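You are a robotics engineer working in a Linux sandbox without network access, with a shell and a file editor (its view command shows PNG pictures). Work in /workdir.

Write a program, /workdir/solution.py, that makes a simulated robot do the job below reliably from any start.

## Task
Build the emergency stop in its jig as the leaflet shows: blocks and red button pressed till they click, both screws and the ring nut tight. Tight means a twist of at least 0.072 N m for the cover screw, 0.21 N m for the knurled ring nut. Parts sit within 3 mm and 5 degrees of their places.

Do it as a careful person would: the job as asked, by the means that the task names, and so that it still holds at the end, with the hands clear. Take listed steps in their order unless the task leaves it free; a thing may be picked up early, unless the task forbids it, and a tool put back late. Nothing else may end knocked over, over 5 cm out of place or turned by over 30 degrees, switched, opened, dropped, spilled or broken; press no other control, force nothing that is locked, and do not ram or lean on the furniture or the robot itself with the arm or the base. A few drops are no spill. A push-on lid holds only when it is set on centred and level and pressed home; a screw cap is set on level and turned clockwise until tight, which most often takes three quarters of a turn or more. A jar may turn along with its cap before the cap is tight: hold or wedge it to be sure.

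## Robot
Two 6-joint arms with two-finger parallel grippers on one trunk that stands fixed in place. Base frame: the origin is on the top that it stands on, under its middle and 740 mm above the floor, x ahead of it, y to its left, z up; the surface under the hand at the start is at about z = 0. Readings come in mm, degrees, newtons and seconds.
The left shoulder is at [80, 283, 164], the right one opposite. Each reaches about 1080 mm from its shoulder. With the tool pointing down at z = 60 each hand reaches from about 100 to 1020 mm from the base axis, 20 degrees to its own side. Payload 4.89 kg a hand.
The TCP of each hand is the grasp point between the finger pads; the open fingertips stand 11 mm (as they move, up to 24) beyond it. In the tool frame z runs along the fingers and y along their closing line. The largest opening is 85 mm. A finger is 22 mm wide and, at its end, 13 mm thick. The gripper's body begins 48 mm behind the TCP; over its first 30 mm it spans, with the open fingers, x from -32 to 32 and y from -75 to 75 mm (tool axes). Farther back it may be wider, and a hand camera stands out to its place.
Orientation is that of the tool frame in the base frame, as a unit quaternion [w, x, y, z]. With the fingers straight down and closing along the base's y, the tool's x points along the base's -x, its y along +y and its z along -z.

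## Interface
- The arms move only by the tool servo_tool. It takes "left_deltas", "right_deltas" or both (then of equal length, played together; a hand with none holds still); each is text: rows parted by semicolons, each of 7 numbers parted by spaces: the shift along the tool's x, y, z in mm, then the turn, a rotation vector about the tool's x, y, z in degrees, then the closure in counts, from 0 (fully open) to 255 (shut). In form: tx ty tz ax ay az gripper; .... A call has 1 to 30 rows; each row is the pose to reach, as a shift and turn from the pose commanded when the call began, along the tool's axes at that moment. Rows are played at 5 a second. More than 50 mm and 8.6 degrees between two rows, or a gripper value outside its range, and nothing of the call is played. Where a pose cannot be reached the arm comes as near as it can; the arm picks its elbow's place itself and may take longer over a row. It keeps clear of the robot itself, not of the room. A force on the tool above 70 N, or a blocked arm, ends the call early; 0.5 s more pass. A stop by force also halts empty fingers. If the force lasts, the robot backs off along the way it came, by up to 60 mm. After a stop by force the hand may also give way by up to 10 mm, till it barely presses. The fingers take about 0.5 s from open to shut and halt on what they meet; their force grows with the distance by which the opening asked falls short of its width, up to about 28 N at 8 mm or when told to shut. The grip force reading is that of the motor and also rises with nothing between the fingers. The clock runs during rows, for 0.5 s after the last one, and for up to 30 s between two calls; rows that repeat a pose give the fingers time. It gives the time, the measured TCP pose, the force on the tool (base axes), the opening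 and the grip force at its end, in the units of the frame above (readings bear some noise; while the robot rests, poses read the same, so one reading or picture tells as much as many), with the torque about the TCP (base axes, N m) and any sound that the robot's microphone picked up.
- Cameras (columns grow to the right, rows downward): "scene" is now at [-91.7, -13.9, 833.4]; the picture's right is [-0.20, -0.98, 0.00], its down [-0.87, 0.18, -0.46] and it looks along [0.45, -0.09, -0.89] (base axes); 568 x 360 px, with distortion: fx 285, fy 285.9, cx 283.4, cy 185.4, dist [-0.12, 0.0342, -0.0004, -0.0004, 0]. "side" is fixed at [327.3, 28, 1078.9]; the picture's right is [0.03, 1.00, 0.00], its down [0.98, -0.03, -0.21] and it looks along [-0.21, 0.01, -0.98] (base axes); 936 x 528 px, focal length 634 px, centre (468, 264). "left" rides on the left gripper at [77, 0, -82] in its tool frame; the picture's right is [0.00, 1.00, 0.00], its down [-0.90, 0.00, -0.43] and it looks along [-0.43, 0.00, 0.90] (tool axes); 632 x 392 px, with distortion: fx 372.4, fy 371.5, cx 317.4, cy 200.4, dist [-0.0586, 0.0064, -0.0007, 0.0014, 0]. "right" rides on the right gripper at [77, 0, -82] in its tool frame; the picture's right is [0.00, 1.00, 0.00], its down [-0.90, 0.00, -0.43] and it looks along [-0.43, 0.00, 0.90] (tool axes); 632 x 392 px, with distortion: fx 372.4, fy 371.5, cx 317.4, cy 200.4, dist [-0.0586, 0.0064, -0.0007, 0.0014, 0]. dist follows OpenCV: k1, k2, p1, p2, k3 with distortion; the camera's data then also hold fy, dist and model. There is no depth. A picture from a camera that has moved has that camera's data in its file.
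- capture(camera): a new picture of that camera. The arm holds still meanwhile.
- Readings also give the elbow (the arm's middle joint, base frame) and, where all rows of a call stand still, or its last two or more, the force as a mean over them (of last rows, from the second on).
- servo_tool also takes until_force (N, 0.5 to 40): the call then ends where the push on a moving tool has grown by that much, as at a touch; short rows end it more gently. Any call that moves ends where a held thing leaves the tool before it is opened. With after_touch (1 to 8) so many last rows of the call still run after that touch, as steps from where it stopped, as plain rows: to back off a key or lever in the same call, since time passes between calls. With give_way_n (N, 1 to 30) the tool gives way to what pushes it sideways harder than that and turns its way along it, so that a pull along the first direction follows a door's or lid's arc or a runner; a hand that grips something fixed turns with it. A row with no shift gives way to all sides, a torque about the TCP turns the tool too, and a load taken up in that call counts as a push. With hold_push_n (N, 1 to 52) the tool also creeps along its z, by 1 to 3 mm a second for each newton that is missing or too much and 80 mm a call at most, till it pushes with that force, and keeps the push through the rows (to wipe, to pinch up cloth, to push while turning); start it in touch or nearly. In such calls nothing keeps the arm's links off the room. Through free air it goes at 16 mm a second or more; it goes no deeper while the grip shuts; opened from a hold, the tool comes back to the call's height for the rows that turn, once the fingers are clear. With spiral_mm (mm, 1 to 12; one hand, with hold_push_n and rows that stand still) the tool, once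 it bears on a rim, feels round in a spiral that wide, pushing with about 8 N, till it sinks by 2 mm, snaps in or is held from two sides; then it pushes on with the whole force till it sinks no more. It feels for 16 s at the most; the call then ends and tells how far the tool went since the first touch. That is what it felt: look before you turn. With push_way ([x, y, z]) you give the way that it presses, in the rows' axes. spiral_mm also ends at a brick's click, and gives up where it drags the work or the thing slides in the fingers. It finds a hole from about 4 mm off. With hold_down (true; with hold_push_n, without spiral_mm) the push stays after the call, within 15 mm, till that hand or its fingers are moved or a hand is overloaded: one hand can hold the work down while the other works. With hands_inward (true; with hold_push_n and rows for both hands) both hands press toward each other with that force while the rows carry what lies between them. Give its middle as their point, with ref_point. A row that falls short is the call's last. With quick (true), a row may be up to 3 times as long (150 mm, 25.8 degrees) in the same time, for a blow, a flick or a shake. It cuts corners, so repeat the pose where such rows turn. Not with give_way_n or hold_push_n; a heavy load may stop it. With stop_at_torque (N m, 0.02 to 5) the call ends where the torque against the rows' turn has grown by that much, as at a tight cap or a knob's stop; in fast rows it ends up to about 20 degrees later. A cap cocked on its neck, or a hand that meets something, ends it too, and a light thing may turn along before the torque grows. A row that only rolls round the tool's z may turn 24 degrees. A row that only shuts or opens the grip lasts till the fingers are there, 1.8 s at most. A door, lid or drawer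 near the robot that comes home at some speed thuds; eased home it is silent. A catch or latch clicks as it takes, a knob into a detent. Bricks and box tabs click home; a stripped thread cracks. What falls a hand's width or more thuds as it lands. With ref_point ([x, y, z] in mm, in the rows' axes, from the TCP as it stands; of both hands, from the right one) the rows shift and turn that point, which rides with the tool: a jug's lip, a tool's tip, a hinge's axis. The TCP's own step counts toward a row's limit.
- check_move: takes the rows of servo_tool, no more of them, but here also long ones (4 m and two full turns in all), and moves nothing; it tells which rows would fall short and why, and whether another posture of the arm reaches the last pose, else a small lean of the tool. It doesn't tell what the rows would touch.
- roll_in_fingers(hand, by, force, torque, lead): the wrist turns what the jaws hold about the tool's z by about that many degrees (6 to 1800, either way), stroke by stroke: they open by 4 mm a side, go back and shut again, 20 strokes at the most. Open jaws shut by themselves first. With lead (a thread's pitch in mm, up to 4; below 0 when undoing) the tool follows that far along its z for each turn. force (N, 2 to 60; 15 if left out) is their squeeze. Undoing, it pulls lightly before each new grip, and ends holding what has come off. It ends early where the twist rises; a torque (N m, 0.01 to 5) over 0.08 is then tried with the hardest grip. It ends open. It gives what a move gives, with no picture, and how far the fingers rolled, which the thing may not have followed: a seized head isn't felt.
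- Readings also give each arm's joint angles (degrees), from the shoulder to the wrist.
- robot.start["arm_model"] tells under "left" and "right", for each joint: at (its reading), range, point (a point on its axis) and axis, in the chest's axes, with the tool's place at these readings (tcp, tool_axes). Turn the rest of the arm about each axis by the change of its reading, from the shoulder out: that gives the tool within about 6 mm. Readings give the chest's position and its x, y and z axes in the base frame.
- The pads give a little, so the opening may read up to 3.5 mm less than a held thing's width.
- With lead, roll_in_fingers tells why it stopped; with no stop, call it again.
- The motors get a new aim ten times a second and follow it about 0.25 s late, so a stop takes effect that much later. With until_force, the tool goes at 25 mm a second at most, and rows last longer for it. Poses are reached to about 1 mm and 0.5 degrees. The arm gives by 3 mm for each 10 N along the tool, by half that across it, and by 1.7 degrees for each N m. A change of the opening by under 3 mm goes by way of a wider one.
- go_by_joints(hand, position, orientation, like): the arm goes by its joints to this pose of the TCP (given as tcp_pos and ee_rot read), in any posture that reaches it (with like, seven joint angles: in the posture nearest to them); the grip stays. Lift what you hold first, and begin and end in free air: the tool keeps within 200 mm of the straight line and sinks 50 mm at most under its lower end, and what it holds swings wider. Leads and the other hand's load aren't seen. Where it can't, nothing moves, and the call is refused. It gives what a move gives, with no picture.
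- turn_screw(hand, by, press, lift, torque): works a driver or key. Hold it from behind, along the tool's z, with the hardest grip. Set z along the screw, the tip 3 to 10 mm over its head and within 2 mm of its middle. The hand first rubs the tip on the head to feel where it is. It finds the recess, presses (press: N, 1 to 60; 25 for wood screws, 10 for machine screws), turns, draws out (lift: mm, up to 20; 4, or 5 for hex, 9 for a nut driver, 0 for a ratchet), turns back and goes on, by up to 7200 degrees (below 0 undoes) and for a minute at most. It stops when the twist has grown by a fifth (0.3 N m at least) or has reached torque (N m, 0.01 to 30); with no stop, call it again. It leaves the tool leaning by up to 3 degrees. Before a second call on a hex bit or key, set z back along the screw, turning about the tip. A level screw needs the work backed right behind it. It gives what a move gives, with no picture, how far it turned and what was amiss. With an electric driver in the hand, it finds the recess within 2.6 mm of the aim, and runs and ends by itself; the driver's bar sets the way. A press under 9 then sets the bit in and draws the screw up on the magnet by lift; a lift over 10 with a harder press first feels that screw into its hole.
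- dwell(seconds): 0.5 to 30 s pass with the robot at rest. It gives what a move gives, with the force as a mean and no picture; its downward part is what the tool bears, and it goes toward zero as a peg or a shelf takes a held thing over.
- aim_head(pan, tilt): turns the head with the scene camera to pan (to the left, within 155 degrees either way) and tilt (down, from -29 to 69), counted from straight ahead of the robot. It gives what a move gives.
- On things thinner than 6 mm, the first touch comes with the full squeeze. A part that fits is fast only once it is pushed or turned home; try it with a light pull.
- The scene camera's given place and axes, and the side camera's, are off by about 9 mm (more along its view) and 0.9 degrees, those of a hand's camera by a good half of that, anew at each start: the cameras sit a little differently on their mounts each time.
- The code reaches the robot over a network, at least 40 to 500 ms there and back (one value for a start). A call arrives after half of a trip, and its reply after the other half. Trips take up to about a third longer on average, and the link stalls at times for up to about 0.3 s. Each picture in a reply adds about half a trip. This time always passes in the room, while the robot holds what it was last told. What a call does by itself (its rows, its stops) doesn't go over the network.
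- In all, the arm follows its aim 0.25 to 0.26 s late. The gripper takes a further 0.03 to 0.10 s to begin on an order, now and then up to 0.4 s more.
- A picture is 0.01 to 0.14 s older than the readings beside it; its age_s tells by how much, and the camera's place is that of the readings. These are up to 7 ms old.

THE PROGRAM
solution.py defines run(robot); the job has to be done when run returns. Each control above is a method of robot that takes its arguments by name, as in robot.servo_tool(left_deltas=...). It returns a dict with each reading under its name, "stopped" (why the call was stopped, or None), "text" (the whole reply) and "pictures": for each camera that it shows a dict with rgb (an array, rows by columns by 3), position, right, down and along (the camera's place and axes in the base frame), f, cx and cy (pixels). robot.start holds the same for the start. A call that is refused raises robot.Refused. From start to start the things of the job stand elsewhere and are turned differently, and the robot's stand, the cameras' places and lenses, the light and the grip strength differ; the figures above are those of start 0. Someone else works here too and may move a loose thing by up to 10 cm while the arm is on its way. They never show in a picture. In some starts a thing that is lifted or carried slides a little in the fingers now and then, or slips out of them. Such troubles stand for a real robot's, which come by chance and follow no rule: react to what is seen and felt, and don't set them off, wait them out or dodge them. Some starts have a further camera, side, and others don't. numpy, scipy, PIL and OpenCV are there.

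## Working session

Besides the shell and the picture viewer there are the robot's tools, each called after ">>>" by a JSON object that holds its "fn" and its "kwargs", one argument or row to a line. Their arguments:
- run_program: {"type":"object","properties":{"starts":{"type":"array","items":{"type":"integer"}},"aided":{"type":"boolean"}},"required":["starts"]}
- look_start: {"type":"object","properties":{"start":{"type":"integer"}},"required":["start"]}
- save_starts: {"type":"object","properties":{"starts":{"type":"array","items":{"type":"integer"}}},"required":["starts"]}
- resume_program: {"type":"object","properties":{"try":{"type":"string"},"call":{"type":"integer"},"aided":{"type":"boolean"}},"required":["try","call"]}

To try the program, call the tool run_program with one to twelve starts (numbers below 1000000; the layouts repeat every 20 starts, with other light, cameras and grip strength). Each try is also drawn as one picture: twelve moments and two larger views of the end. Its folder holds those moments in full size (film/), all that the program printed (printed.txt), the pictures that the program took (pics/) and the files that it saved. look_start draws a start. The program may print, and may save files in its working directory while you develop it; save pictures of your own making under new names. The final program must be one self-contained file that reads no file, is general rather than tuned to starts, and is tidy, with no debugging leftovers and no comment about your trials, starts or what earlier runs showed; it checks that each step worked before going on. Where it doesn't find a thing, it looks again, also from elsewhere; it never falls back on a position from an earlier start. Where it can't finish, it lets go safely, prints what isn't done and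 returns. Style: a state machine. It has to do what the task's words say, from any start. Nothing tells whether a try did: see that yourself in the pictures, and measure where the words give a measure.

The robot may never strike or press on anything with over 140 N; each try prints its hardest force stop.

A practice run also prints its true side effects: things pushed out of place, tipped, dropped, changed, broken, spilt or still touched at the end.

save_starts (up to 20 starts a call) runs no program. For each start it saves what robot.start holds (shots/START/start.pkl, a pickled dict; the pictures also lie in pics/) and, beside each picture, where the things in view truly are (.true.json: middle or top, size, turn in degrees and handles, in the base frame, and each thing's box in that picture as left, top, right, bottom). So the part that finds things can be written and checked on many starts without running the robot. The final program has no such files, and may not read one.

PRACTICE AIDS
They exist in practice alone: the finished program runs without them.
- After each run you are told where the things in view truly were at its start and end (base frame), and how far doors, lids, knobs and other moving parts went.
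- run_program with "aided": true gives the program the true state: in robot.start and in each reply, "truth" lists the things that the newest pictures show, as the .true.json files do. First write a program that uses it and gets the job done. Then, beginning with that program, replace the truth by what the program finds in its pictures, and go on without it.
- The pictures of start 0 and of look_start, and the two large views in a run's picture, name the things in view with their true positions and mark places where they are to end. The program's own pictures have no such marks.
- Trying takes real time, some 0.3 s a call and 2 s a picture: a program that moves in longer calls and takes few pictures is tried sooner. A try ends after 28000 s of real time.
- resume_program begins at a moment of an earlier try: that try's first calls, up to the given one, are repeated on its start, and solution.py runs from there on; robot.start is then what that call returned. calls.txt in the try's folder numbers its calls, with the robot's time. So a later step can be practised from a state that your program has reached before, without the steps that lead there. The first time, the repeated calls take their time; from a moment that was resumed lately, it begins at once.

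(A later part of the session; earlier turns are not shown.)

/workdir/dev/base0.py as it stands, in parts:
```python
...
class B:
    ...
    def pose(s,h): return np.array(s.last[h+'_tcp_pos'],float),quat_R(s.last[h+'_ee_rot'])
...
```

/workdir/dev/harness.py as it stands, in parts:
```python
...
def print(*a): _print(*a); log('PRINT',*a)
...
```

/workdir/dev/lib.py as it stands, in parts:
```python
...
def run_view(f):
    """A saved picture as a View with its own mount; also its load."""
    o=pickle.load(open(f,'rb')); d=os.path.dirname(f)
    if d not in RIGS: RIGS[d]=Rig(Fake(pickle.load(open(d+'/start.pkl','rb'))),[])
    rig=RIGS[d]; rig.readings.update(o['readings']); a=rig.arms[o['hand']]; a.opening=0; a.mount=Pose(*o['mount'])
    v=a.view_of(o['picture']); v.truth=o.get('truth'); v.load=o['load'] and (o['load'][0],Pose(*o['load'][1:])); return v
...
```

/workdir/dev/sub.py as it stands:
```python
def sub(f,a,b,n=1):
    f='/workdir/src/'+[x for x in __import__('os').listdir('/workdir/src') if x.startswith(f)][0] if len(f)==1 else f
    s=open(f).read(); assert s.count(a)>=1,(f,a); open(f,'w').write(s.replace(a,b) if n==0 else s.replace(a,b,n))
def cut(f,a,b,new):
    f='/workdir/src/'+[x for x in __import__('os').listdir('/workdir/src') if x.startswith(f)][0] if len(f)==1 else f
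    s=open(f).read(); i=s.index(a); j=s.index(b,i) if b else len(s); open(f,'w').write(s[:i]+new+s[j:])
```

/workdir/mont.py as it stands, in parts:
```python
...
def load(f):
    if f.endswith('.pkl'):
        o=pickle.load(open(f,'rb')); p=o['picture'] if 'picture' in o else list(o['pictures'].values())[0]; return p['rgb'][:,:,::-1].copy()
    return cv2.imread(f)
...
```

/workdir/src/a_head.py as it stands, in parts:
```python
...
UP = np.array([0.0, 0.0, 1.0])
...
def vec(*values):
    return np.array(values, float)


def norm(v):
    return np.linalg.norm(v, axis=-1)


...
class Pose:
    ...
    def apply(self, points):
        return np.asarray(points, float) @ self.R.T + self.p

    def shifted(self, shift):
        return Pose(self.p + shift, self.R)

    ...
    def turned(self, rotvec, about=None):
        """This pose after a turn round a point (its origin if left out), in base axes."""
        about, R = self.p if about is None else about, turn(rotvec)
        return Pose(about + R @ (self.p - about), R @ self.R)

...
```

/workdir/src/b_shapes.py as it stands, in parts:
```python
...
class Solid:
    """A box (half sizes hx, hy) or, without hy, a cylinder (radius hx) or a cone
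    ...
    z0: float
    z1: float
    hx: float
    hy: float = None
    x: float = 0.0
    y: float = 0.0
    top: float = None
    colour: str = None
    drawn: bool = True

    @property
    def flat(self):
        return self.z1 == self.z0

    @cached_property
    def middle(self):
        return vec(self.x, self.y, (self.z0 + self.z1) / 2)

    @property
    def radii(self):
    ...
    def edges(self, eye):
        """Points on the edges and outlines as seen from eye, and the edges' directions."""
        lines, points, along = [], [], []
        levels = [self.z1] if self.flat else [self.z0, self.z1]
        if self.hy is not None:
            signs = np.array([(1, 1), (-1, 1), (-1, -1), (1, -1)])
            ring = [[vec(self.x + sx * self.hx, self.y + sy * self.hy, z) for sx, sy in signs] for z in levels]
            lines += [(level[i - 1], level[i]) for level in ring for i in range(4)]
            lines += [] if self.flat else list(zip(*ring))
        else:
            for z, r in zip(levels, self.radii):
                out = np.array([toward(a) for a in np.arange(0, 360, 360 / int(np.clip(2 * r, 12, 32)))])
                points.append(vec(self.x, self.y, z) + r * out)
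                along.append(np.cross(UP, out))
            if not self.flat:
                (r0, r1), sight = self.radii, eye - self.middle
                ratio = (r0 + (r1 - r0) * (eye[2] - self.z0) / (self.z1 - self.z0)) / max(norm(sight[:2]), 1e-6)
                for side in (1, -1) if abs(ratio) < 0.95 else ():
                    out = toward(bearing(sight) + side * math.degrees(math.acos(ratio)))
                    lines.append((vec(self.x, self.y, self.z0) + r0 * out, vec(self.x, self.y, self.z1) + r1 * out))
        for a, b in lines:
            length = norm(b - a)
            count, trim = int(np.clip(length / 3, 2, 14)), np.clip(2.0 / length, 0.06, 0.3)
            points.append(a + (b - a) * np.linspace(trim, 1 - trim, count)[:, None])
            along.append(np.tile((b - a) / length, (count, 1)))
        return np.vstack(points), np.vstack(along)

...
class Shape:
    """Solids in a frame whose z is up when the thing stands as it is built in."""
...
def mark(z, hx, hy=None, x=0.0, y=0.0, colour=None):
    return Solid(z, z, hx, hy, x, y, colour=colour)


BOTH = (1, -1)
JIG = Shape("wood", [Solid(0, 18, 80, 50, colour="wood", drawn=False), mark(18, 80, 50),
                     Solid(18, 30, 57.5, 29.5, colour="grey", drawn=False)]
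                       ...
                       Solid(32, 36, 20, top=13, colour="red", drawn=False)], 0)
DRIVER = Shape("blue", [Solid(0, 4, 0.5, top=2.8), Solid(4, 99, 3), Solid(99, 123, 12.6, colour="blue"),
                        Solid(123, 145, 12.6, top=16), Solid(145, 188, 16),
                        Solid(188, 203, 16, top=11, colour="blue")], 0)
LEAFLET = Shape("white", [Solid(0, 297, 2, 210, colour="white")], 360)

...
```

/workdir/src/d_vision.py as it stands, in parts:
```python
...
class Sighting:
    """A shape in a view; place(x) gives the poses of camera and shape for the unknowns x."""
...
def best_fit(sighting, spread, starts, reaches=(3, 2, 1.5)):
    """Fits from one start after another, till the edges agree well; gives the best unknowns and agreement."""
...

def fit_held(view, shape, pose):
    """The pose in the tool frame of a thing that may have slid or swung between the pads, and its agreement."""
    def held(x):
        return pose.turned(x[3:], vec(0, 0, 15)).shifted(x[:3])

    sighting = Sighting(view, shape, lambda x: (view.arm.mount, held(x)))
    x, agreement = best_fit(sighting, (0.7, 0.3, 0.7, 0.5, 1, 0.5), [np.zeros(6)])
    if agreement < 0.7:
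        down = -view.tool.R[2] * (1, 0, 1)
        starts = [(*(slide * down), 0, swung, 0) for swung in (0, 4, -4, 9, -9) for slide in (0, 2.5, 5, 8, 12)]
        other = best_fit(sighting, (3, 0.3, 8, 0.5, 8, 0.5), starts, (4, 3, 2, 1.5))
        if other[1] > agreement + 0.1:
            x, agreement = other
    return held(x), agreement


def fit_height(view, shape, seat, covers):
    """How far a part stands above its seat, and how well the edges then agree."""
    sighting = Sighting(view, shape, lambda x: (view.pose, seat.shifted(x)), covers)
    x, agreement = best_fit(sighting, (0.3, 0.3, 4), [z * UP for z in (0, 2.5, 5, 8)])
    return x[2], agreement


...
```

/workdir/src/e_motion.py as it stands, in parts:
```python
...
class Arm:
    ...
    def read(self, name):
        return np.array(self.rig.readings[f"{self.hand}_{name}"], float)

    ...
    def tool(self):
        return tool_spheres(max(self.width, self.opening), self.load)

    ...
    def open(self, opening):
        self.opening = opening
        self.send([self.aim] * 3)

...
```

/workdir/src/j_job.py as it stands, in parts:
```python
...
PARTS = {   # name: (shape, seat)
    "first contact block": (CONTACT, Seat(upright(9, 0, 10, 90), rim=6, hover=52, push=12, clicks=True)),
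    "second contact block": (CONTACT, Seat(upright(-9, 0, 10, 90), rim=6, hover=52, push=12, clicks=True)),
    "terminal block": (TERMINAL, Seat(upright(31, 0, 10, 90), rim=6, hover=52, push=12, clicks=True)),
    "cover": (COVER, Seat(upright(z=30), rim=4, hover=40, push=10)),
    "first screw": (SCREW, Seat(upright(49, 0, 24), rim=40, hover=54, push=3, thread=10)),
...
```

View /workdir/v/a.png

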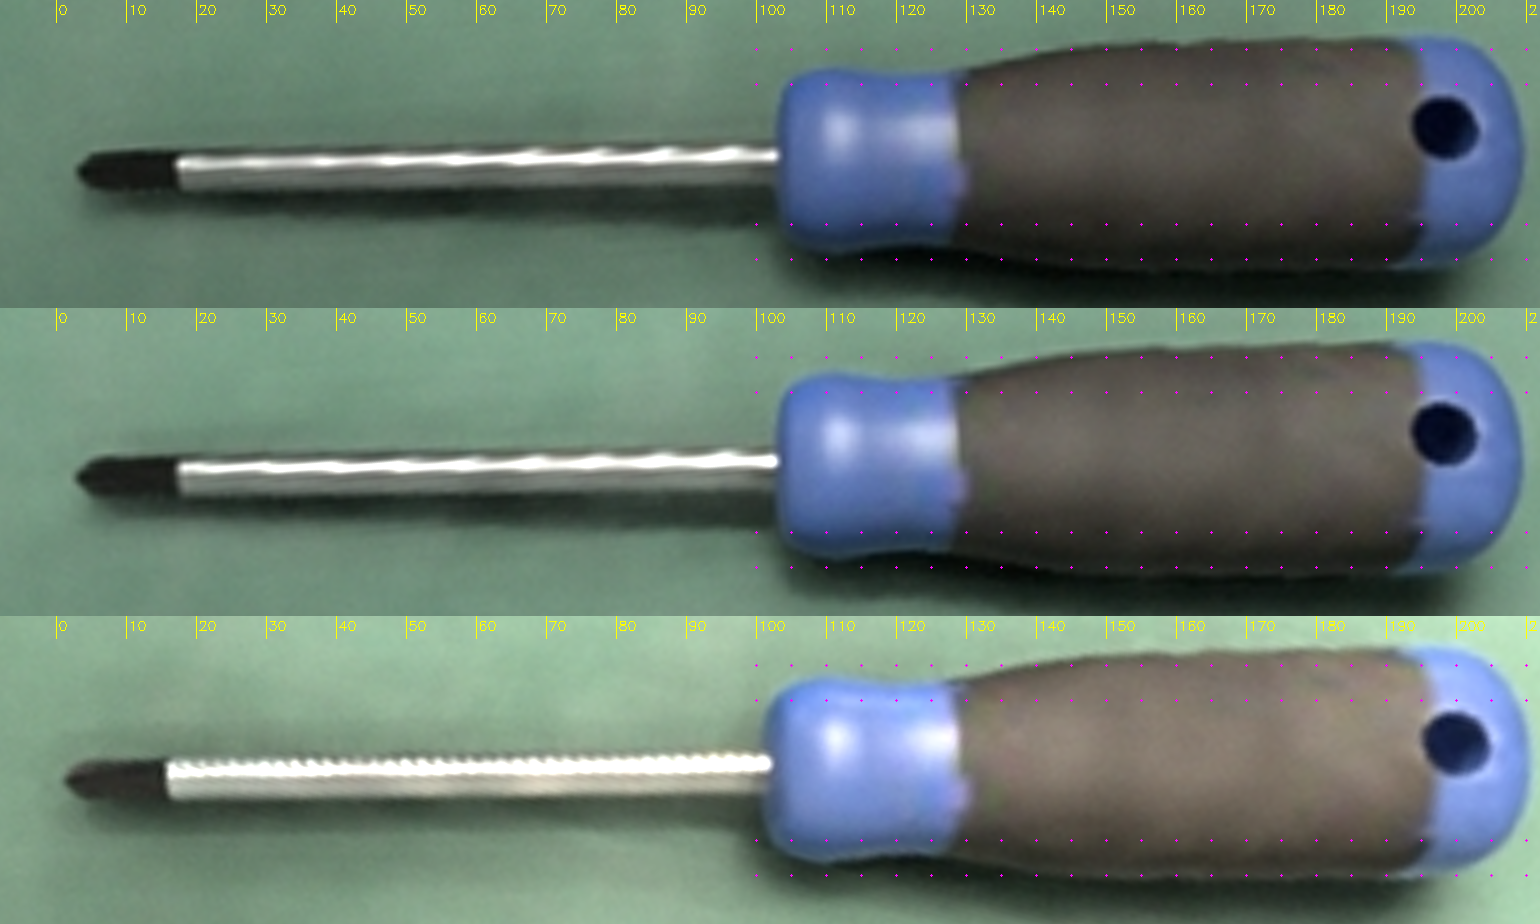

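```bash
cd /workdir && export OMP_NUM_THREADS=1 OPENBLAS_NUM_THREADS=1 && python3 - <<'EOF'
exec(open('/workdir/dev/sub.py').read())
sub('b','''    drawn: bool = True

''','''    drawn: bool = True
    smooth: bool = False    # it runs into its neighbours without an edge

''')
sub('b','''            for z, r in zip(levels, self.radii):
                out =''','''            for z, r in () if self.smooth else zip(levels, self.radii):
                out =''')
sub('b','''        lines, points, along = [], [], []''','''        lines, points, along = [], [np.zeros((0, 3))], [np.zeros((0, 3))]''')
sub('b','''BOTH = (1, -1)
''','''def lathed(*profile, colour=None):
    """Cones that join the (height, radius) points of a smooth outline."""
    return [Solid(z0, z1, r0, top=r1, colour=colour, smooth=True) for (z0, r0), (z1, r1) in zip(profile, profile[1:])]


BOTH = (1, -1)
''')
cut('b','DRIVER = Shape(','LEAFLET =','''DRIVER = Shape("blue", [Solid(0, 4, 0.8, top=2.8), Solid(99, 104, 10, top=12.8, colour="blue")]
               + lathed((4, 2.9), (99, 2.9)) + lathed((104, 12.8), (124, 12.4), colour="blue")
               + lathed((124, 12.5), (142, 15.5), (190, 16.3)) + lathed((190, 16.3), (203, 12), colour="blue")
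               + [mark(14, 2.9), mark(124, 12.6), mark(190, 16.3)], 0)
''')
cut('d','def fit_held(','def fit_height(','''def fit_held(view, shape, pose):
    """The pose in the tool frame of a thing that may have slid or swung between the pads, and its agreement."""
    pivot, down = vec(0, 0, 15), -view.tool.R[2] * (1, 0, 1)
    step = math.degrees(2.5 / norm(pose.apply(shape.corners) - pivot).max())    # moves its far end by 2.5 mm

    def held(x):
        return pose.turned(step * x[3:6], pivot).shifted(x[:3] + 2.5 * x[6] * down)

    sighting = Sighting(view, shape, lambda x: (view.arm.mount, held(x)))
    x, agreement = best_fit(sighting, (0.5, 0.3, 0.5, 0.3, 0.3, 0.15, 0.1), [np.zeros(7)])
    if agreement < 0.7:
        starts = sorted(itertools.product(range(-3, 4), range(-1, 5)), key=lambda s: abs(s[0]) + abs(s[1]))
        other = best_fit(sighting, (0.5, 0.3, 0.5, 0.5, 2, 0.15, 2), [(0, 0, 0, 0, a, 0, b) for a, b in starts])
        if other[1] - 0.015 * (abs(other[0][4]) + abs(other[0][6])) > agreement + 0.05:
            x, agreement = other
    return held(x), agreement


''')
EOF
cat > dev/t_held.py <<'EOF'
exec(open('/workdir/dev/lib.py').read())
import re
key=sys.argv[1]; pats=sys.argv[2:]
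KEY={'screwdriver':'driver','screw':'cover screw','contact':'contact block','terminal':'terminal block','cover':'switch cover','legend':'legend','nut':'nut','button':'button'}
for d in sorted(sum([glob.glob('/workdir/runs/'+p) for p in pats],[])):
    last=None
    for f in sorted(glob.glob(d+'/p*.pkl')):
        o=pickle.load(open(f,'rb'))
        if not o['load']: last=None; continue
        name=o['load'][0]
        if key not in name.split(): continue
        v=run_view(f); shape=DRIVER if key=='screwdriver' else PARTS[name][0]
        prior=last[1] if last and last[0]==(name,o['hand']) else v.load[1]
        t0=time.time(); pose,a=fit_held(v,shape,prior); last=((name,o['hand']),pose)
        m=shape.middle-(3.5*UP if shape is DRIVER else 0)
        T=[t for t in o['truth'] or [] if KEY[key] in t['name']]
        if not T: continue
        w=(v.tool@pose).apply(m); t=min(T,key=lambda t:norm(t['centre']-w))
        print(f[-20:-4],o['hand'][0],'at',pose.p.round(1),'err(tool)',(v.tool.R.T@(w-t['centre'])).round(1),'prior err',(v.tool.R.T@((v.tool@prior).apply(m)-t['centre'])).round(1),f'a{a:.2f} {time.time()-t0:.1f}s')
EOF
python3 dev/t_held.py screwdriver '03[46]_start*' | cut -c1-150 | head -50; python3 dev/t_held.py screw '03[46]_start*'
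```

```text
/034_start2/p037 l at [137.3   0.7  35.8] err(tool) [-0.1 -1.1  0.7] prior err [ 0.4 -1.1  1.2] a0.48 0.9s
/034_start2/p038 r at [  1.7  -0.3 182.6] err(tool) [3.3 1.1 1.1] prior err [ 2.1  1.2 -0. ] a0.66 1.0s
/034_start2/p039 r at [  2.4  -0.5 181.8] err(tool) [3.7 0.3 0.2] prior err [2.9 0.4 1. ] a0.60 1.0s
/034_start2/p040 r at [  2.8  -0.4 181.3] err(tool) [3.8 0.9 0.3] prior err [3.3 0.9 0.7] a0.65 0.9s
/034_start2/p041 r at [  4.4  -0.8 181. ] err(tool) [3.8 0.2 0.2] prior err [2.8 0.4 0.5] a0.68 0.9s
/034_start2/p042 r at [  6.    1.1 181.3] err(tool) [ 5.4  0.6 -4.3] prior err [ 4.2 -0.3 -4.6] a0.71 0.0s
/034_start2/p043 r at [  6.7   1.3 181.3] err(tool) [ 6.   0.6 -4.3] prior err [ 5.7  0.5 -4.4] a0.74 0.0s
/034_start2/p044 l at [142.2  -0.2  37.4] err(tool) [-1.8 -0.3  5. ] prior err [-4.  -0.3  3.5] a0.46 0.9s
/034_start2/p045 l at [138.5  -0.   54.3] err(tool) [-0.9 -0.6  5.8] prior err [-0.2 -0.4  1. ] a0.59 0.9s
/034_start2/p047 l at [138.   -1.6  36.5] err(tool) [0.  0.  0.6] prior err [0.3 1.  1.4] a0.51 0.9s
/034_start2/p048 r at [ -2.4   1.5 183. ] err(tool) [ 3.5 -0.6  2.6] prior err [ 3.1 -1.   0.3] a0.62 0.9s
/034_start2/p049 r at [ -2.2   1.3 183. ] err(tool) [4.1 0.4 1.8] prior err [3.5 0.4 1.8] a0.61 0.9s
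/034_start2/p050 r at [ -2.8   0.6 182.8] err(tool) [ 4.2 -0.1  1.8] prior err [4.2 0.1 2. ] a0.63 0.9s
/034_start2/p051 r at [ -1.8   0.6 182.4] err(tool) [4.3 0.8 1.1] prior err [3.7 0.8 1.5] a0.69 0.9s
/034_start2/p052 r at [ -0.7   1.1 182.2] err(tool) [ 4.6 -0.2  0.6] prior err [ 4.  -0.4  0.9] a0.65 0.9s
/034_start2/p053 r at [  0.5   0.5 182. ] err(tool) [ 5.   0.7 -1.6] prior err [ 4.   0.9 -1.4] a0.73 0.0s
/034_start2/p054 l at [139.4  -0.5  36.5] err(tool) [-1.8 -0.1  2.6] prior err [-2.9  0.2  2.9] a0.46 0.9s
/034_start2/p055 l at [140.1  -0.5  36.8] err(tool) [-1.  -1.   3.6] prior err [-1.7 -0.9  3.7] a0.54 0.9s
/034_start2/p057 l at [136.7   0.1  35.7] err(tool) [-0.1  0.3  1. ] prior err [0.4 0.6 1.6] a0.44 0.9s
/034_start2/p058 r at [ -4.1   1.2 185.7] err(tool) [2.5 0.1 2.9] prior err [ 3.  -0.4 -0. ] a0.64 0.9s
/034_start2/p059 r at [ -0.7   1.  182.9] err(tool) [ 5.2  0.2 -0.4] prior err [3.  0.3 2.4] a0.68 0.8s
/034_start2/p060 r at [  1.    1.  182.5] err(tool) [ 5.  -0.  -0.6] prior err [ 4.  -0.1 -0.1] a0.67 0.1s
/034_start2/p061 r at [  3.1   2.2 181.8] err(tool) [ 4.9  0.3 -1.8] prior err [ 3.6 -0.2 -1.1] a0.67 1.0s
/034_start2/p062 r at [  3.6   1.8 181.6] err(tool) [ 5.2  0.1 -1.5] prior err [ 4.9  0.2 -1.3] a0.70 0.0s
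/034_start2/p063 r at [  3.4   0.6 181.6] err(tool) [ 4.3  0.5 -1.4] prior err [ 4.4  1.  -1.4] a0.75 0.0s
/034_start2/p064 l at [136.7  -0.   36.6] err(tool) [-0.9 -0.7  3.1] prior err [-1.1 -0.6  3.8] a0.47 0.9s
/034_start2/p065 l at [136.8   0.1  36.5] err(tool) [-0.8 -1.   2.3] prior err [-0.9 -0.9  2.7] a0.50 0.9s
/036_start2/p033 l at [137.8  -1.5  35.5] err(tool) [0.8 0.4 0.3] prior err [1.  1.1 1.1] a0.53 1.1s
/036_start2/p034 r at [ -0.9   0.9 184.8] err(tool) [ 3.  -0.   3.8] prior err [ 1.7 -0.2  0.3] a0.58 0.9s
/036_start2/p035 r at [  1.4   0.8 180.1] err(tool) [ 4.7 -0.3 -1.5] prior err [ 2.9 -0.2  3.2] a0.68 1.1s
/036_start2/p036 r at [  2.1   0.8 179.9] err(tool) [ 5.5 -0.6 -1. ] prior err [ 4.8 -0.6 -0.8] a0.70 0.0s
/036_start2/p037 r at [  2.5   1.2 179.9] err(tool) [ 4.7 -0.  -1.4] prior err [ 4.3 -0.2 -1.3] a0.71 0.0s
/036_start2/p038 r at [  2.6   1.1 179.6] err(tool) [ 5.1  0.2 -1.7] prior err [ 5.   0.2 -1.4] a0.68 0.1s
/036_start2/p039 r at [  2.8   1.1 179.4] err(tool) [ 4.9  0.3 -1.5] prior err [ 4.8  0.3 -1.3] a0.71 0.0s
/036_start2/p040 r at [  2.9   1.  179.3] err(tool) [ 4.5  0.3 -2.1] prior err [ 4.5  0.3 -2. ] a0.68 0.1s
/036_start2/p041 r at [  3.    1.  179.1] err(tool) [ 5.5  0.1 -1.8] prior err [ 5.4  0.1 -1.7] a0.69 0.1s
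/036_start2/p042 r at [  3.2   1.  179.1] err(tool) [ 5.4 -0.2 -1.9] prior err [ 5.3 -0.1 -1.8] a0.68 0.1s
/036_start2/p043 r at [  3.3   0.9 179. ] err(tool) [ 4.4 -0.5 -2.3] prior err [ 4.3 -0.5 -2.2] a0.66 0.1s
/036_start2/p044 r at [  3.4   0.9 179.1] err(tool) [ 5.1  0.3 -2.5] prior err [ 5.   0.3 -2.5] a0.70 0.2s
/036_start6/p035 l at [139.3  -0.4  16.5] err(tool) [ 0.2 -0.   0.4] prior err [ 0.5 -0.1  0.9] a0.50 0.9s
/036_start6/p036 r at [  3.2   0.1 182. ] err(tool) [ 3.3  0.8 -0. ] prior err [1.3 1.  0.2] a0.55 0.8s
/036_start6/p037 r at [  3.9   0.2 181.7] err(tool) [ 4.2  0.1 -0.3] prior err [ 3.8  0.1 -0.1] a0.61 1.1s
/036_start6/p038 r at [  4.6   0.3 178.9] err(tool) [ 6.4  0.5 -3.4] prior err [ 5.1  0.3 -0.5] a0.69 1.3s
/036_start6/p039 r at [  2.3   0.6 178.7] err(tool) [ 5.3  1.1 -3.4] prior err [ 5.8  0.9 -3.3] a0.71 0.1s
/036_start6/p040 r at [  4.4   0.3 178.2] err(tool) [ 5.9  0.7 -3.7] prior err [ 4.9  0.8 -3.2] a0.69 0.1s
/036_start6/p041 r at [  4.9   0.1 177.9] err(tool) [ 5.3  0.7 -4. ] prior err [ 5.1  0.8 -3.7] a0.72 0.0s
/036_start6/p042 r at [  6.1  -0.3 177.8] err(tool) [ 6.1  0.2 -4.1] prior err [ 5.5  0.4 -4. ] a0.69 1.0s
/036_start6/p043 r at [  7.6   0.5 178.2] err(tool) [ 6.9 -0.3 -7.4] prior err [ 5.9 -0.6 -7.7] a0.68 1.1s
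/036_start6/p044 r at [  7.7   1.1 178. ] err(tool) [ 6.7 -0.1 -6.6] prior err [ 6.7 -0.3 -6.5] a0.71 0.0s
/036_start6/p045 r at [  8.3   1.2 177.9] err(tool) [ 6.7 -0.  -5.6] prior err [ 6.4 -0.1 -5.5] a0.71 0.0s
/034_start0/p029 r at [-1.8  1.2 60.7] err(tool) [ 0.5  0.6 -0.2] prior err [ 1.1 -0.1 -0.1] a0.73 0.0s
/034_start0/p030 r at [-8.   3.2 57.4] err(tool) [-2.3  0.1  2.6] prior err [ 0.9 -1.1  5.7] a0.58 0.6s
/034_start2/p029 r at [-1.1 -0.2 60.6] err(tool) [-0.1 -0.3  0.1] prior err [ 0.5 -0.2 -0.2] a0.84 0.0s
/034_start2/p032 r at [-0.3  0.4 60.7] err(tool) [ 0.4 -0.2 -0.5] prior err [ 0.5 -0.4 -0.2] a0.81 0.0s
/034_start6/p029 r at [-0.   0.4 59.8] err(tool) [0.  0.5 0.7] prior err [0.3 0.4 0.3] a0.70 0.0s
/034_start6/p034 l at [-4.6 -0.9 70.5] err(tool) [-2.8 -0.7 12.4] prior err [0.7 0.  1.9] a0.76 0.7s
/036_start0/p029 r at [-1.6  0.9 55.3] err(tool) [ 0.7 -0.1 -0.5] prior err [ 1.6 -0.6 -0.4] a0.86 0.0s
/036_start0/p031 l at [-1.7 -0.5 55. ] err(tool) [-0.1  0.5  0.2] prior err [0.8 0.8 0.3] a0.87 0.0s
/036_start1/p029 r at [-0.6 -1.  55.1] err(tool) [ 0.4  0.5 -0.2] prior err [1.  0.8 0.1] a0.75 0.0s
/036_start2/p029 r at [-1.1 -0.8 54.7] err(tool) [ 1.  -0.3  0. ] prior err [1.9 0.2 0.2] a0.77 0.0s
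/036_start2/p031 r at [-1.3 -0.  55.3] err(tool) [-0.5  0.2  0.6] prior err [-0.2  0.3  0.6] a0.76 0.0s
/036_start4/p029 r at [-1.3 -0.4 54.9] err(tool) [-0.1 -0.2 -0.3] prior err [ 0.3  0.1 -0.3] a0.70 0.0s
/036_start6/p029 r at [-0.7 -0.3 55.4] err(tool) [ 0.3 -0.2  0.1] prior err [ 0.5 -0.  -0.2] a0.76 0.0s
/036_start6/p031 l at [-1.9 -0.6 55.3] err(tool) [-0.6  0.4  1.9] prior err [0.6 0.6 1.6] a0.78 0.0s
```

```bash
cd /workdir; ls; wc -l src/*.py; cat src/a_head.py src/b_shapes.py
```

```text
build.py
dev
lg.sh
mont.py
pics
runs
shots
solution.py
src
start0
t.py
tab.py
v
  132 src/a_head.py
  228 src/b_shapes.py
   79 src/c_kin.py
  412 src/d_vision.py
  311 src/e_motion.py
  165 src/f_grips.py
  114 src/g_scout.py
  186 src/h_hands.py
  140 src/i_driver.py
  224 src/j_job.py
 1991 total
"""Builds an emergency stop in its jig with a two-armed robot.

The job is a state machine (class Job) that follows the leaflet: two contact
blocks, the terminal block, the cover, two screws, the legend ring, the ring
nut and the red button.  Lengths are in mm, angles in degrees, forces in N.
"""
import itertools
import math
from collections import Counter
from dataclasses import dataclass, replace
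from enum import Enum
from functools import cached_property

import cv2
import numpy as np
from scipy.ndimage import gaussian_filter1d
from scipy.sparse.csgraph import dijkstra
from scipy.spatial.transform import Rotation


class Failed(Exception):
    """A step did not work."""


class Blocked(Failed):
    """The arm has no clear way to a pose."""


class Dropped(Failed):
    """The thing in the hand has left it."""


class Missing(Failed):
    """A part that was set into its place is not there."""

    def __init__(self, part):
        super().__init__(f"the {part.name} is not in its seat")
        self.part = part


# ---------------------------------------------------------------- geometry

UP = np.array([0.0, 0.0, 1.0])
DOWNWARD = np.diag([-1.0, 1.0, -1.0])


def vec(*values):
    return np.array(values, float)


def norm(v):
    return np.linalg.norm(v, axis=-1)


def unit(v):
    return v / np.maximum(norm(v)[..., None], 1e-9)


def wrap(angle, period=360.0):
    return (angle + period / 2) % period - period / 2


def bearing(v):
    return math.degrees(math.atan2(v[1], v[0]))


def toward(angle):
    return vec(math.cos(math.radians(angle)), math.sin(math.radians(angle)), 0)


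def turn(rotvec):
    return Rotation.from_rotvec(np.array(rotvec, float), degrees=True).as_matrix()


def rotvec_of(matrix):
    return Rotation.from_matrix(matrix).as_rotvec(degrees=True)


def swing(a, b):
    """Rotation vector of the shortest turn from direction a to direction b."""
    axis = np.cross(a, b)
    return unit(axis) * math.degrees(math.atan2(norm(axis), np.dot(a, b)))


@dataclass(eq=False)
class Pose:
    """A rigid placement: origin p and axes R (columns)."""
    p: np.ndarray
    R: np.ndarray

    def __matmul__(self, other):
        return Pose(self.p + self.R @ other.p, self.R @ other.R)

    def inv(self):
        return Pose(-self.R.T @ self.p, self.R.T)

    def apply(self, points):
        return np.asarray(points, float) @ self.R.T + self.p

    def shifted(self, shift):
        return Pose(self.p + shift, self.R)

    def raised(self, height):
        return self.shifted(height * UP)

    def at_height(self, z):
        return self.raised(z - self.p[2])

    def turned(self, rotvec, about=None):
        """This pose after a turn round a point (its origin if left out), in base axes."""
        about, R = self.p if about is None else about, turn(rotvec)
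        return Pose(about + R @ (self.p - about), R @ self.R)

    def angle_to(self, other):
        return float(norm(rotvec_of(self.R.T @ other.R)))

    @property
    def yaw(self):
        return bearing(self.R[:, 0])

    @property
    def tilt(self):
        return math.degrees(math.acos(np.clip(self.R[2, 2], -1, 1)))


def upright(x=0.0, y=0.0, z=0.0, yaw=0.0):
    return Pose(vec(x, y, z), turn([0, 0, yaw]))


def pointing_down(p, yaw=0.0, lean=0.0):
    """A tool pose; lean > 0 swings the fingertips away from the camera."""
    return Pose(np.array(p, float), turn([0, 0, yaw]) @ turn([0, -lean, 0]) @ DOWNWARD)


# ------------------------------------------------------------------ shapes

def beads(a, b, radius, count):
    """Spheres along a link; a and b may hold one point for each pose."""
    share = np.linspace(0, 1, count)[:, None]
    a, b = np.asarray(a, float)[..., None, :], np.asarray(b, float)[..., None, :]
    return a + (b - a) * share, np.full(count, float(radius))


def join(chains):
    return (np.concatenate([c[0] for c in chains], axis=-2),
            np.concatenate([c[1] for c in chains]))


def gap(a, b):
    """Least distance between two sets of spheres, for each pose."""
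    squares = ((a[0] ** 2).sum(-1)[..., :, None] + (b[0] ** 2).sum(-1)[..., None, :]
               - 2 * a[0] @ np.swapaxes(b[0], -1, -2))
    return (np.sqrt(np.maximum(squares, 0)) - a[1][:, None] - b[1]).min(axis=(-1, -2))


@dataclass
class Solid:
    """A box (half sizes hx, hy) or, without hy, a cylinder (radius hx) or a cone
    (radius top at its upper end).  With z0 = z1 it is only an outline on a face."""
    z0: float
    z1: float
    hx: float
    hy: float = None
    x: float = 0.0
    y: float = 0.0
    top: float = None
    colour: str = None
    drawn: bool = True
    smooth: bool = False    # it runs into its neighbours without an edge

    @property
    def flat(self):
        return self.z1 == self.z0

    @cached_property
    def middle(self):
        return vec(self.x, self.y, (self.z0 + self.z1) / 2)

    @property
    def radii(self):
        return self.hx, self.hx if self.top is None else self.top

    @cached_property
    def half(self):
        wide = max(self.radii)
        return vec(wide, wide if self.hy is None else self.hy, (self.z1 - self.z0) / 2)

    @cached_property
    def corners(self):
        if self.hy is not None:
            return self.middle + self.half * np.array(list(itertools.product((-1, 1), repeat=3)))
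        ring = np.array([toward(a) for a in range(0, 360, 20)])
        return np.vstack([vec(self.x, self.y, z) + r * ring for z, r in zip((self.z0, self.z1), self.radii)])

    def edges(self, eye):
        """Points on the edges and outlines as seen from eye, and the edges' directions."""
        lines, points, along = [], [np.zeros((0, 3))], [np.zeros((0, 3))]
        levels = [self.z1] if self.flat else [self.z0, self.z1]
        if self.hy is not None:
            signs = np.array([(1, 1), (-1, 1), (-1, -1), (1, -1)])
            ring = [[vec(self.x + sx * self.hx, self.y + sy * self.hy, z) for sx, sy in signs] for z in levels]
            lines += [(level[i - 1], level[i]) for level in ring for i in range(4)]
            lines += [] if self.flat else list(zip(*ring))
        else:
            for z, r in () if self.smooth else zip(levels, self.radii):
                out = np.array([toward(a) for a in np.arange(0, 360, 360 / int(np.clip(2 * r, 12, 32)))])
                points.append(vec(self.x, self.y, z) + r * out)
                along.append(np.cross(UP, out))
            if not self.flat:
                (r0, r1), sight = self.radii, eye - self.middle
                ratio = (r0 + (r1 - r0) * (eye[2] - self.z0) / (self.z1 - self.z0)) / max(norm(sight[:2]), 1e-6)
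                for side in (1, -1) if abs(ratio) < 0.95 else ():
                    out = toward(bearing(sight) + side * math.degrees(math.acos(ratio)))
                    lines.append((vec(self.x, self.y, self.z0) + r0 * out, vec(self.x, self.y, self.z1) + r1 * out))
        for a, b in lines:
            length = norm(b - a)
            count, trim = int(np.clip(length / 3, 2, 14)), np.clip(2.0 / length, 0.06, 0.3)
            points.append(a + (b - a) * np.linspace(trim, 1 - trim, count)[:, None])
            along.append(np.tile((b - a) / length, (count, 1)))
        return np.vstack(points), np.vstack(along)

    def hides(self, points, eye):
        """Whether the solid stands between each point and the eye."""
        start, way, half = points - self.middle, eye - points, self.half - 0.5
        way = np.where(np.abs(way) < 1e-6, 1e-6, way)
        enter, leave = (-np.sign(way) * half - start) / way, (np.sign(way) * half - start) / way
        if self.hy is None:
            a, b = (way[:, :2] ** 2).sum(1), (way[:, :2] * start[:, :2]).sum(1)
            root = np.sqrt(np.maximum(b * b - a * ((start[:, :2] ** 2).sum(1) - (min(self.radii) - 0.5) ** 2), 0))
            enter[:, :2], leave[:, :2] = ((-b - root) / a)[:, None], ((-b + root) / a)[:, None]
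        return np.maximum(enter.max(1), 0) < leave.min(1)

    def gap(self, centres, radii):
        """Least distance to spheres given in the solid's own frame, for each pose."""
        q = np.abs(centres - self.middle)
        if self.hy is None:
            d = np.stack([norm(q[..., :2]) - self.half[0], q[..., 2] - self.half[2]], axis=-1)
        else:
            d = q - self.half
        return (norm(np.maximum(d, 0)) + np.minimum(d.max(-1), 0) - radii).min(-1)

    def spheres(self):
        radius = max(self.half.min(), 7.0)
        spans = [np.linspace(-1, 1, math.ceil(h / radius * 1.3)) * (h - radius) if h > radius else [0.0]
                 for h in self.half]
        centres = self.middle + np.array(list(itertools.product(*spans)))
        return centres, np.full(len(centres), radius * 1.15)


@dataclass(eq=False)
class Shape:
    """Solids in a frame whose z is up when the thing stands as it is built in."""
    colour: str
    solids: list
    period: float = 180.0     # it looks the same after this turn about z; 0 if round

    @property
    def bodies(self):
        return [s for s in self.solids if not s.flat]

    @cached_property
    def corners(self):
        return np.vstack([s.corners for s in self.bodies])

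    @cached_property
    def middle(self):
        return (self.corners.min(0) + self.corners.max(0)) / 2

    @cached_property
    def spheres(self):
        return join([s.spheres() for s in self.bodies])

    def edges(self, eye):
        """The edge points that the shape itself does not hide, and their directions."""
        points, along = map(np.vstack, zip(*[s.edges(eye) for s in self.solids if s.drawn]))
        seen = ~np.any([s.hides(points, eye) for s in self.bodies], axis=0)
        return points[seen], along[seen]

    def carrying(self, other, seat):
        """This shape with another one standing on it, turned by a multiple of 90 degrees."""
        across, added = abs(seat.R[0, 0]) < 0.5, []
        for s in other.solids:
            x, y, z = seat.apply([s.x, s.y, 0])
            s = replace(s, x=x, y=y, z0=s.z0 + z, z1=s.z1 + z)
            added.append(replace(s, hx=s.hy, hy=s.hx) if across and s.hy is not None else s)
        return Shape(self.colour, self.solids + added, self.period)


def mark(z, hx, hy=None, x=0.0, y=0.0, colour=None):
    return Solid(z, z, hx, hy, x, y, colour=colour)


def lathed(*profile, colour=None):
    """Cones that join the (height, radius) points of a smooth outline."""
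    return [Solid(z0, z1, r0, top=r1, colour=colour, smooth=True) for (z0, r0), (z1, r1) in zip(profile, profile[1:])]


BOTH = (1, -1)
JIG = Shape("wood", [Solid(0, 18, 80, 50, colour="wood", drawn=False), mark(18, 80, 50),
                     Solid(18, 30, 57.5, 29.5, colour="grey", drawn=False)]
            + [mark(18, 3.8, x=69 * sx, y=38 * sy) for sx in BOTH for sy in BOTH])
CASE = Shape("grey", [mark(30, 56, 29, colour="grey"), mark(16, 6.4, 19.4, x=31)]
             + [part for s in BOTH for part in (
                 Solid(18, 30, 8, 29, x=48 * s, drawn=False), Solid(18, 30, 40, 3.5, y=25.5 * s, drawn=False),
                 Solid(30, 34, 40, 1.2, y=23.2 * s, drawn=False), mark(30, 2.7, x=49 * s),
                 mark(16, 7.4, 16.4, x=9 * s))], 360)
TRAY = Shape("wood", [Solid(0, 30, 75, 65, colour="wood")])
CONTACT = Shape("red", [Solid(0, 40, 16, 7, colour="red"), Solid(40, 42, 3, 3)]
                + [mark(40, 2.7, x=10 * s) for s in BOTH])
TERMINAL = Shape("green", [Solid(0, 40, 19, 6, colour="green")]
                 + [mark(40, 2.7, x=x) for x in (-13.5, -4.5, 4.5, 13.5)])
COVER = Shape("grey", [Solid(0, 34, 56, 29, colour="grey"), Solid(34, 50, 10.6, colour="grey"), mark(50, 6.35)]
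              + [mark(34, 2.8, x=49 * s) for s in BOTH])
SCREW = Shape("steel", [Solid(0, 1.2, 1.2, drawn=False), Solid(1.2, 40, 2.4, colour="steel"),
                        Solid(40, 44, 4.4, colour="steel")], 0)
RING = Shape("yellow", [Solid(0, 4, 27, colour="yellow"), mark(4, 11.5, colour="hole")], 0)
NUT = Shape("black", [Solid(0, 11, 16, colour="black"), mark(11, 11.4)], 0)
BUTTON = Shape("red", [Solid(0, 13, 6), Solid(13, 24, 10, colour="red"), Solid(24, 32, 20, colour="red"),
                       Solid(32, 36, 20, top=13, colour="red", drawn=False)], 0)
DRIVER = Shape("blue", [Solid(0, 4, 0.8, top=2.8), Solid(99, 104, 10, top=12.8, colour="blue")]
               + lathed((4, 2.9), (99, 2.9)) + lathed((104, 12.8), (124, 12.4), colour="blue")
               + lathed((124, 12.5), (142, 15.5), (190, 16.3)) + lathed((190, 16.3), (203, 12), colour="blue")
               + [mark(14, 2.9), mark(124, 12.6), mark(190, 16.3)], 0)
LEAFLET = Shape("white", [Solid(0, 297, 2, 210, colour="white")], 360)


@dataclass(eq=False)
class Thing:
    """Something on the bench; pose is None while its place is not known."""
    name: str
    shape: Shape
    pose: Pose = None
    ground: float = 0.0     # the height of what it stands on
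    doubt: float = 0.0      # how far off its pose may be
    trail: np.ndarray = None    # where to look for it first
    home: Pose = None       # where it was first picked up
    fitted: bool = False

    @property
    def loose(self):
        return not self.fitted and self.shape not in (JIG, CASE, TRAY, LEAFLET)

    @property
    def top(self):
        return self.pose.apply(self.shape.corners)[:, 2].max()

    @property
    def middle(self):
        return self.pose.apply(self.shape.middle)

    def lose(self, trail):
        self.pose, self.trail, self.fitted = None, trail * (1 - UP), False

    def hides(self, points, eye):
        back = self.pose.inv()
        return np.any([s.hides(back.apply(points), back.apply(eye)) for s in self.shape.bodies], axis=0)

    def gap(self, spheres):
        centres = self.pose.inv().apply(spheres[0])
        return np.min([s.gap(centres, spheres[1]) for s in self.shape.bodies], axis=0)
```

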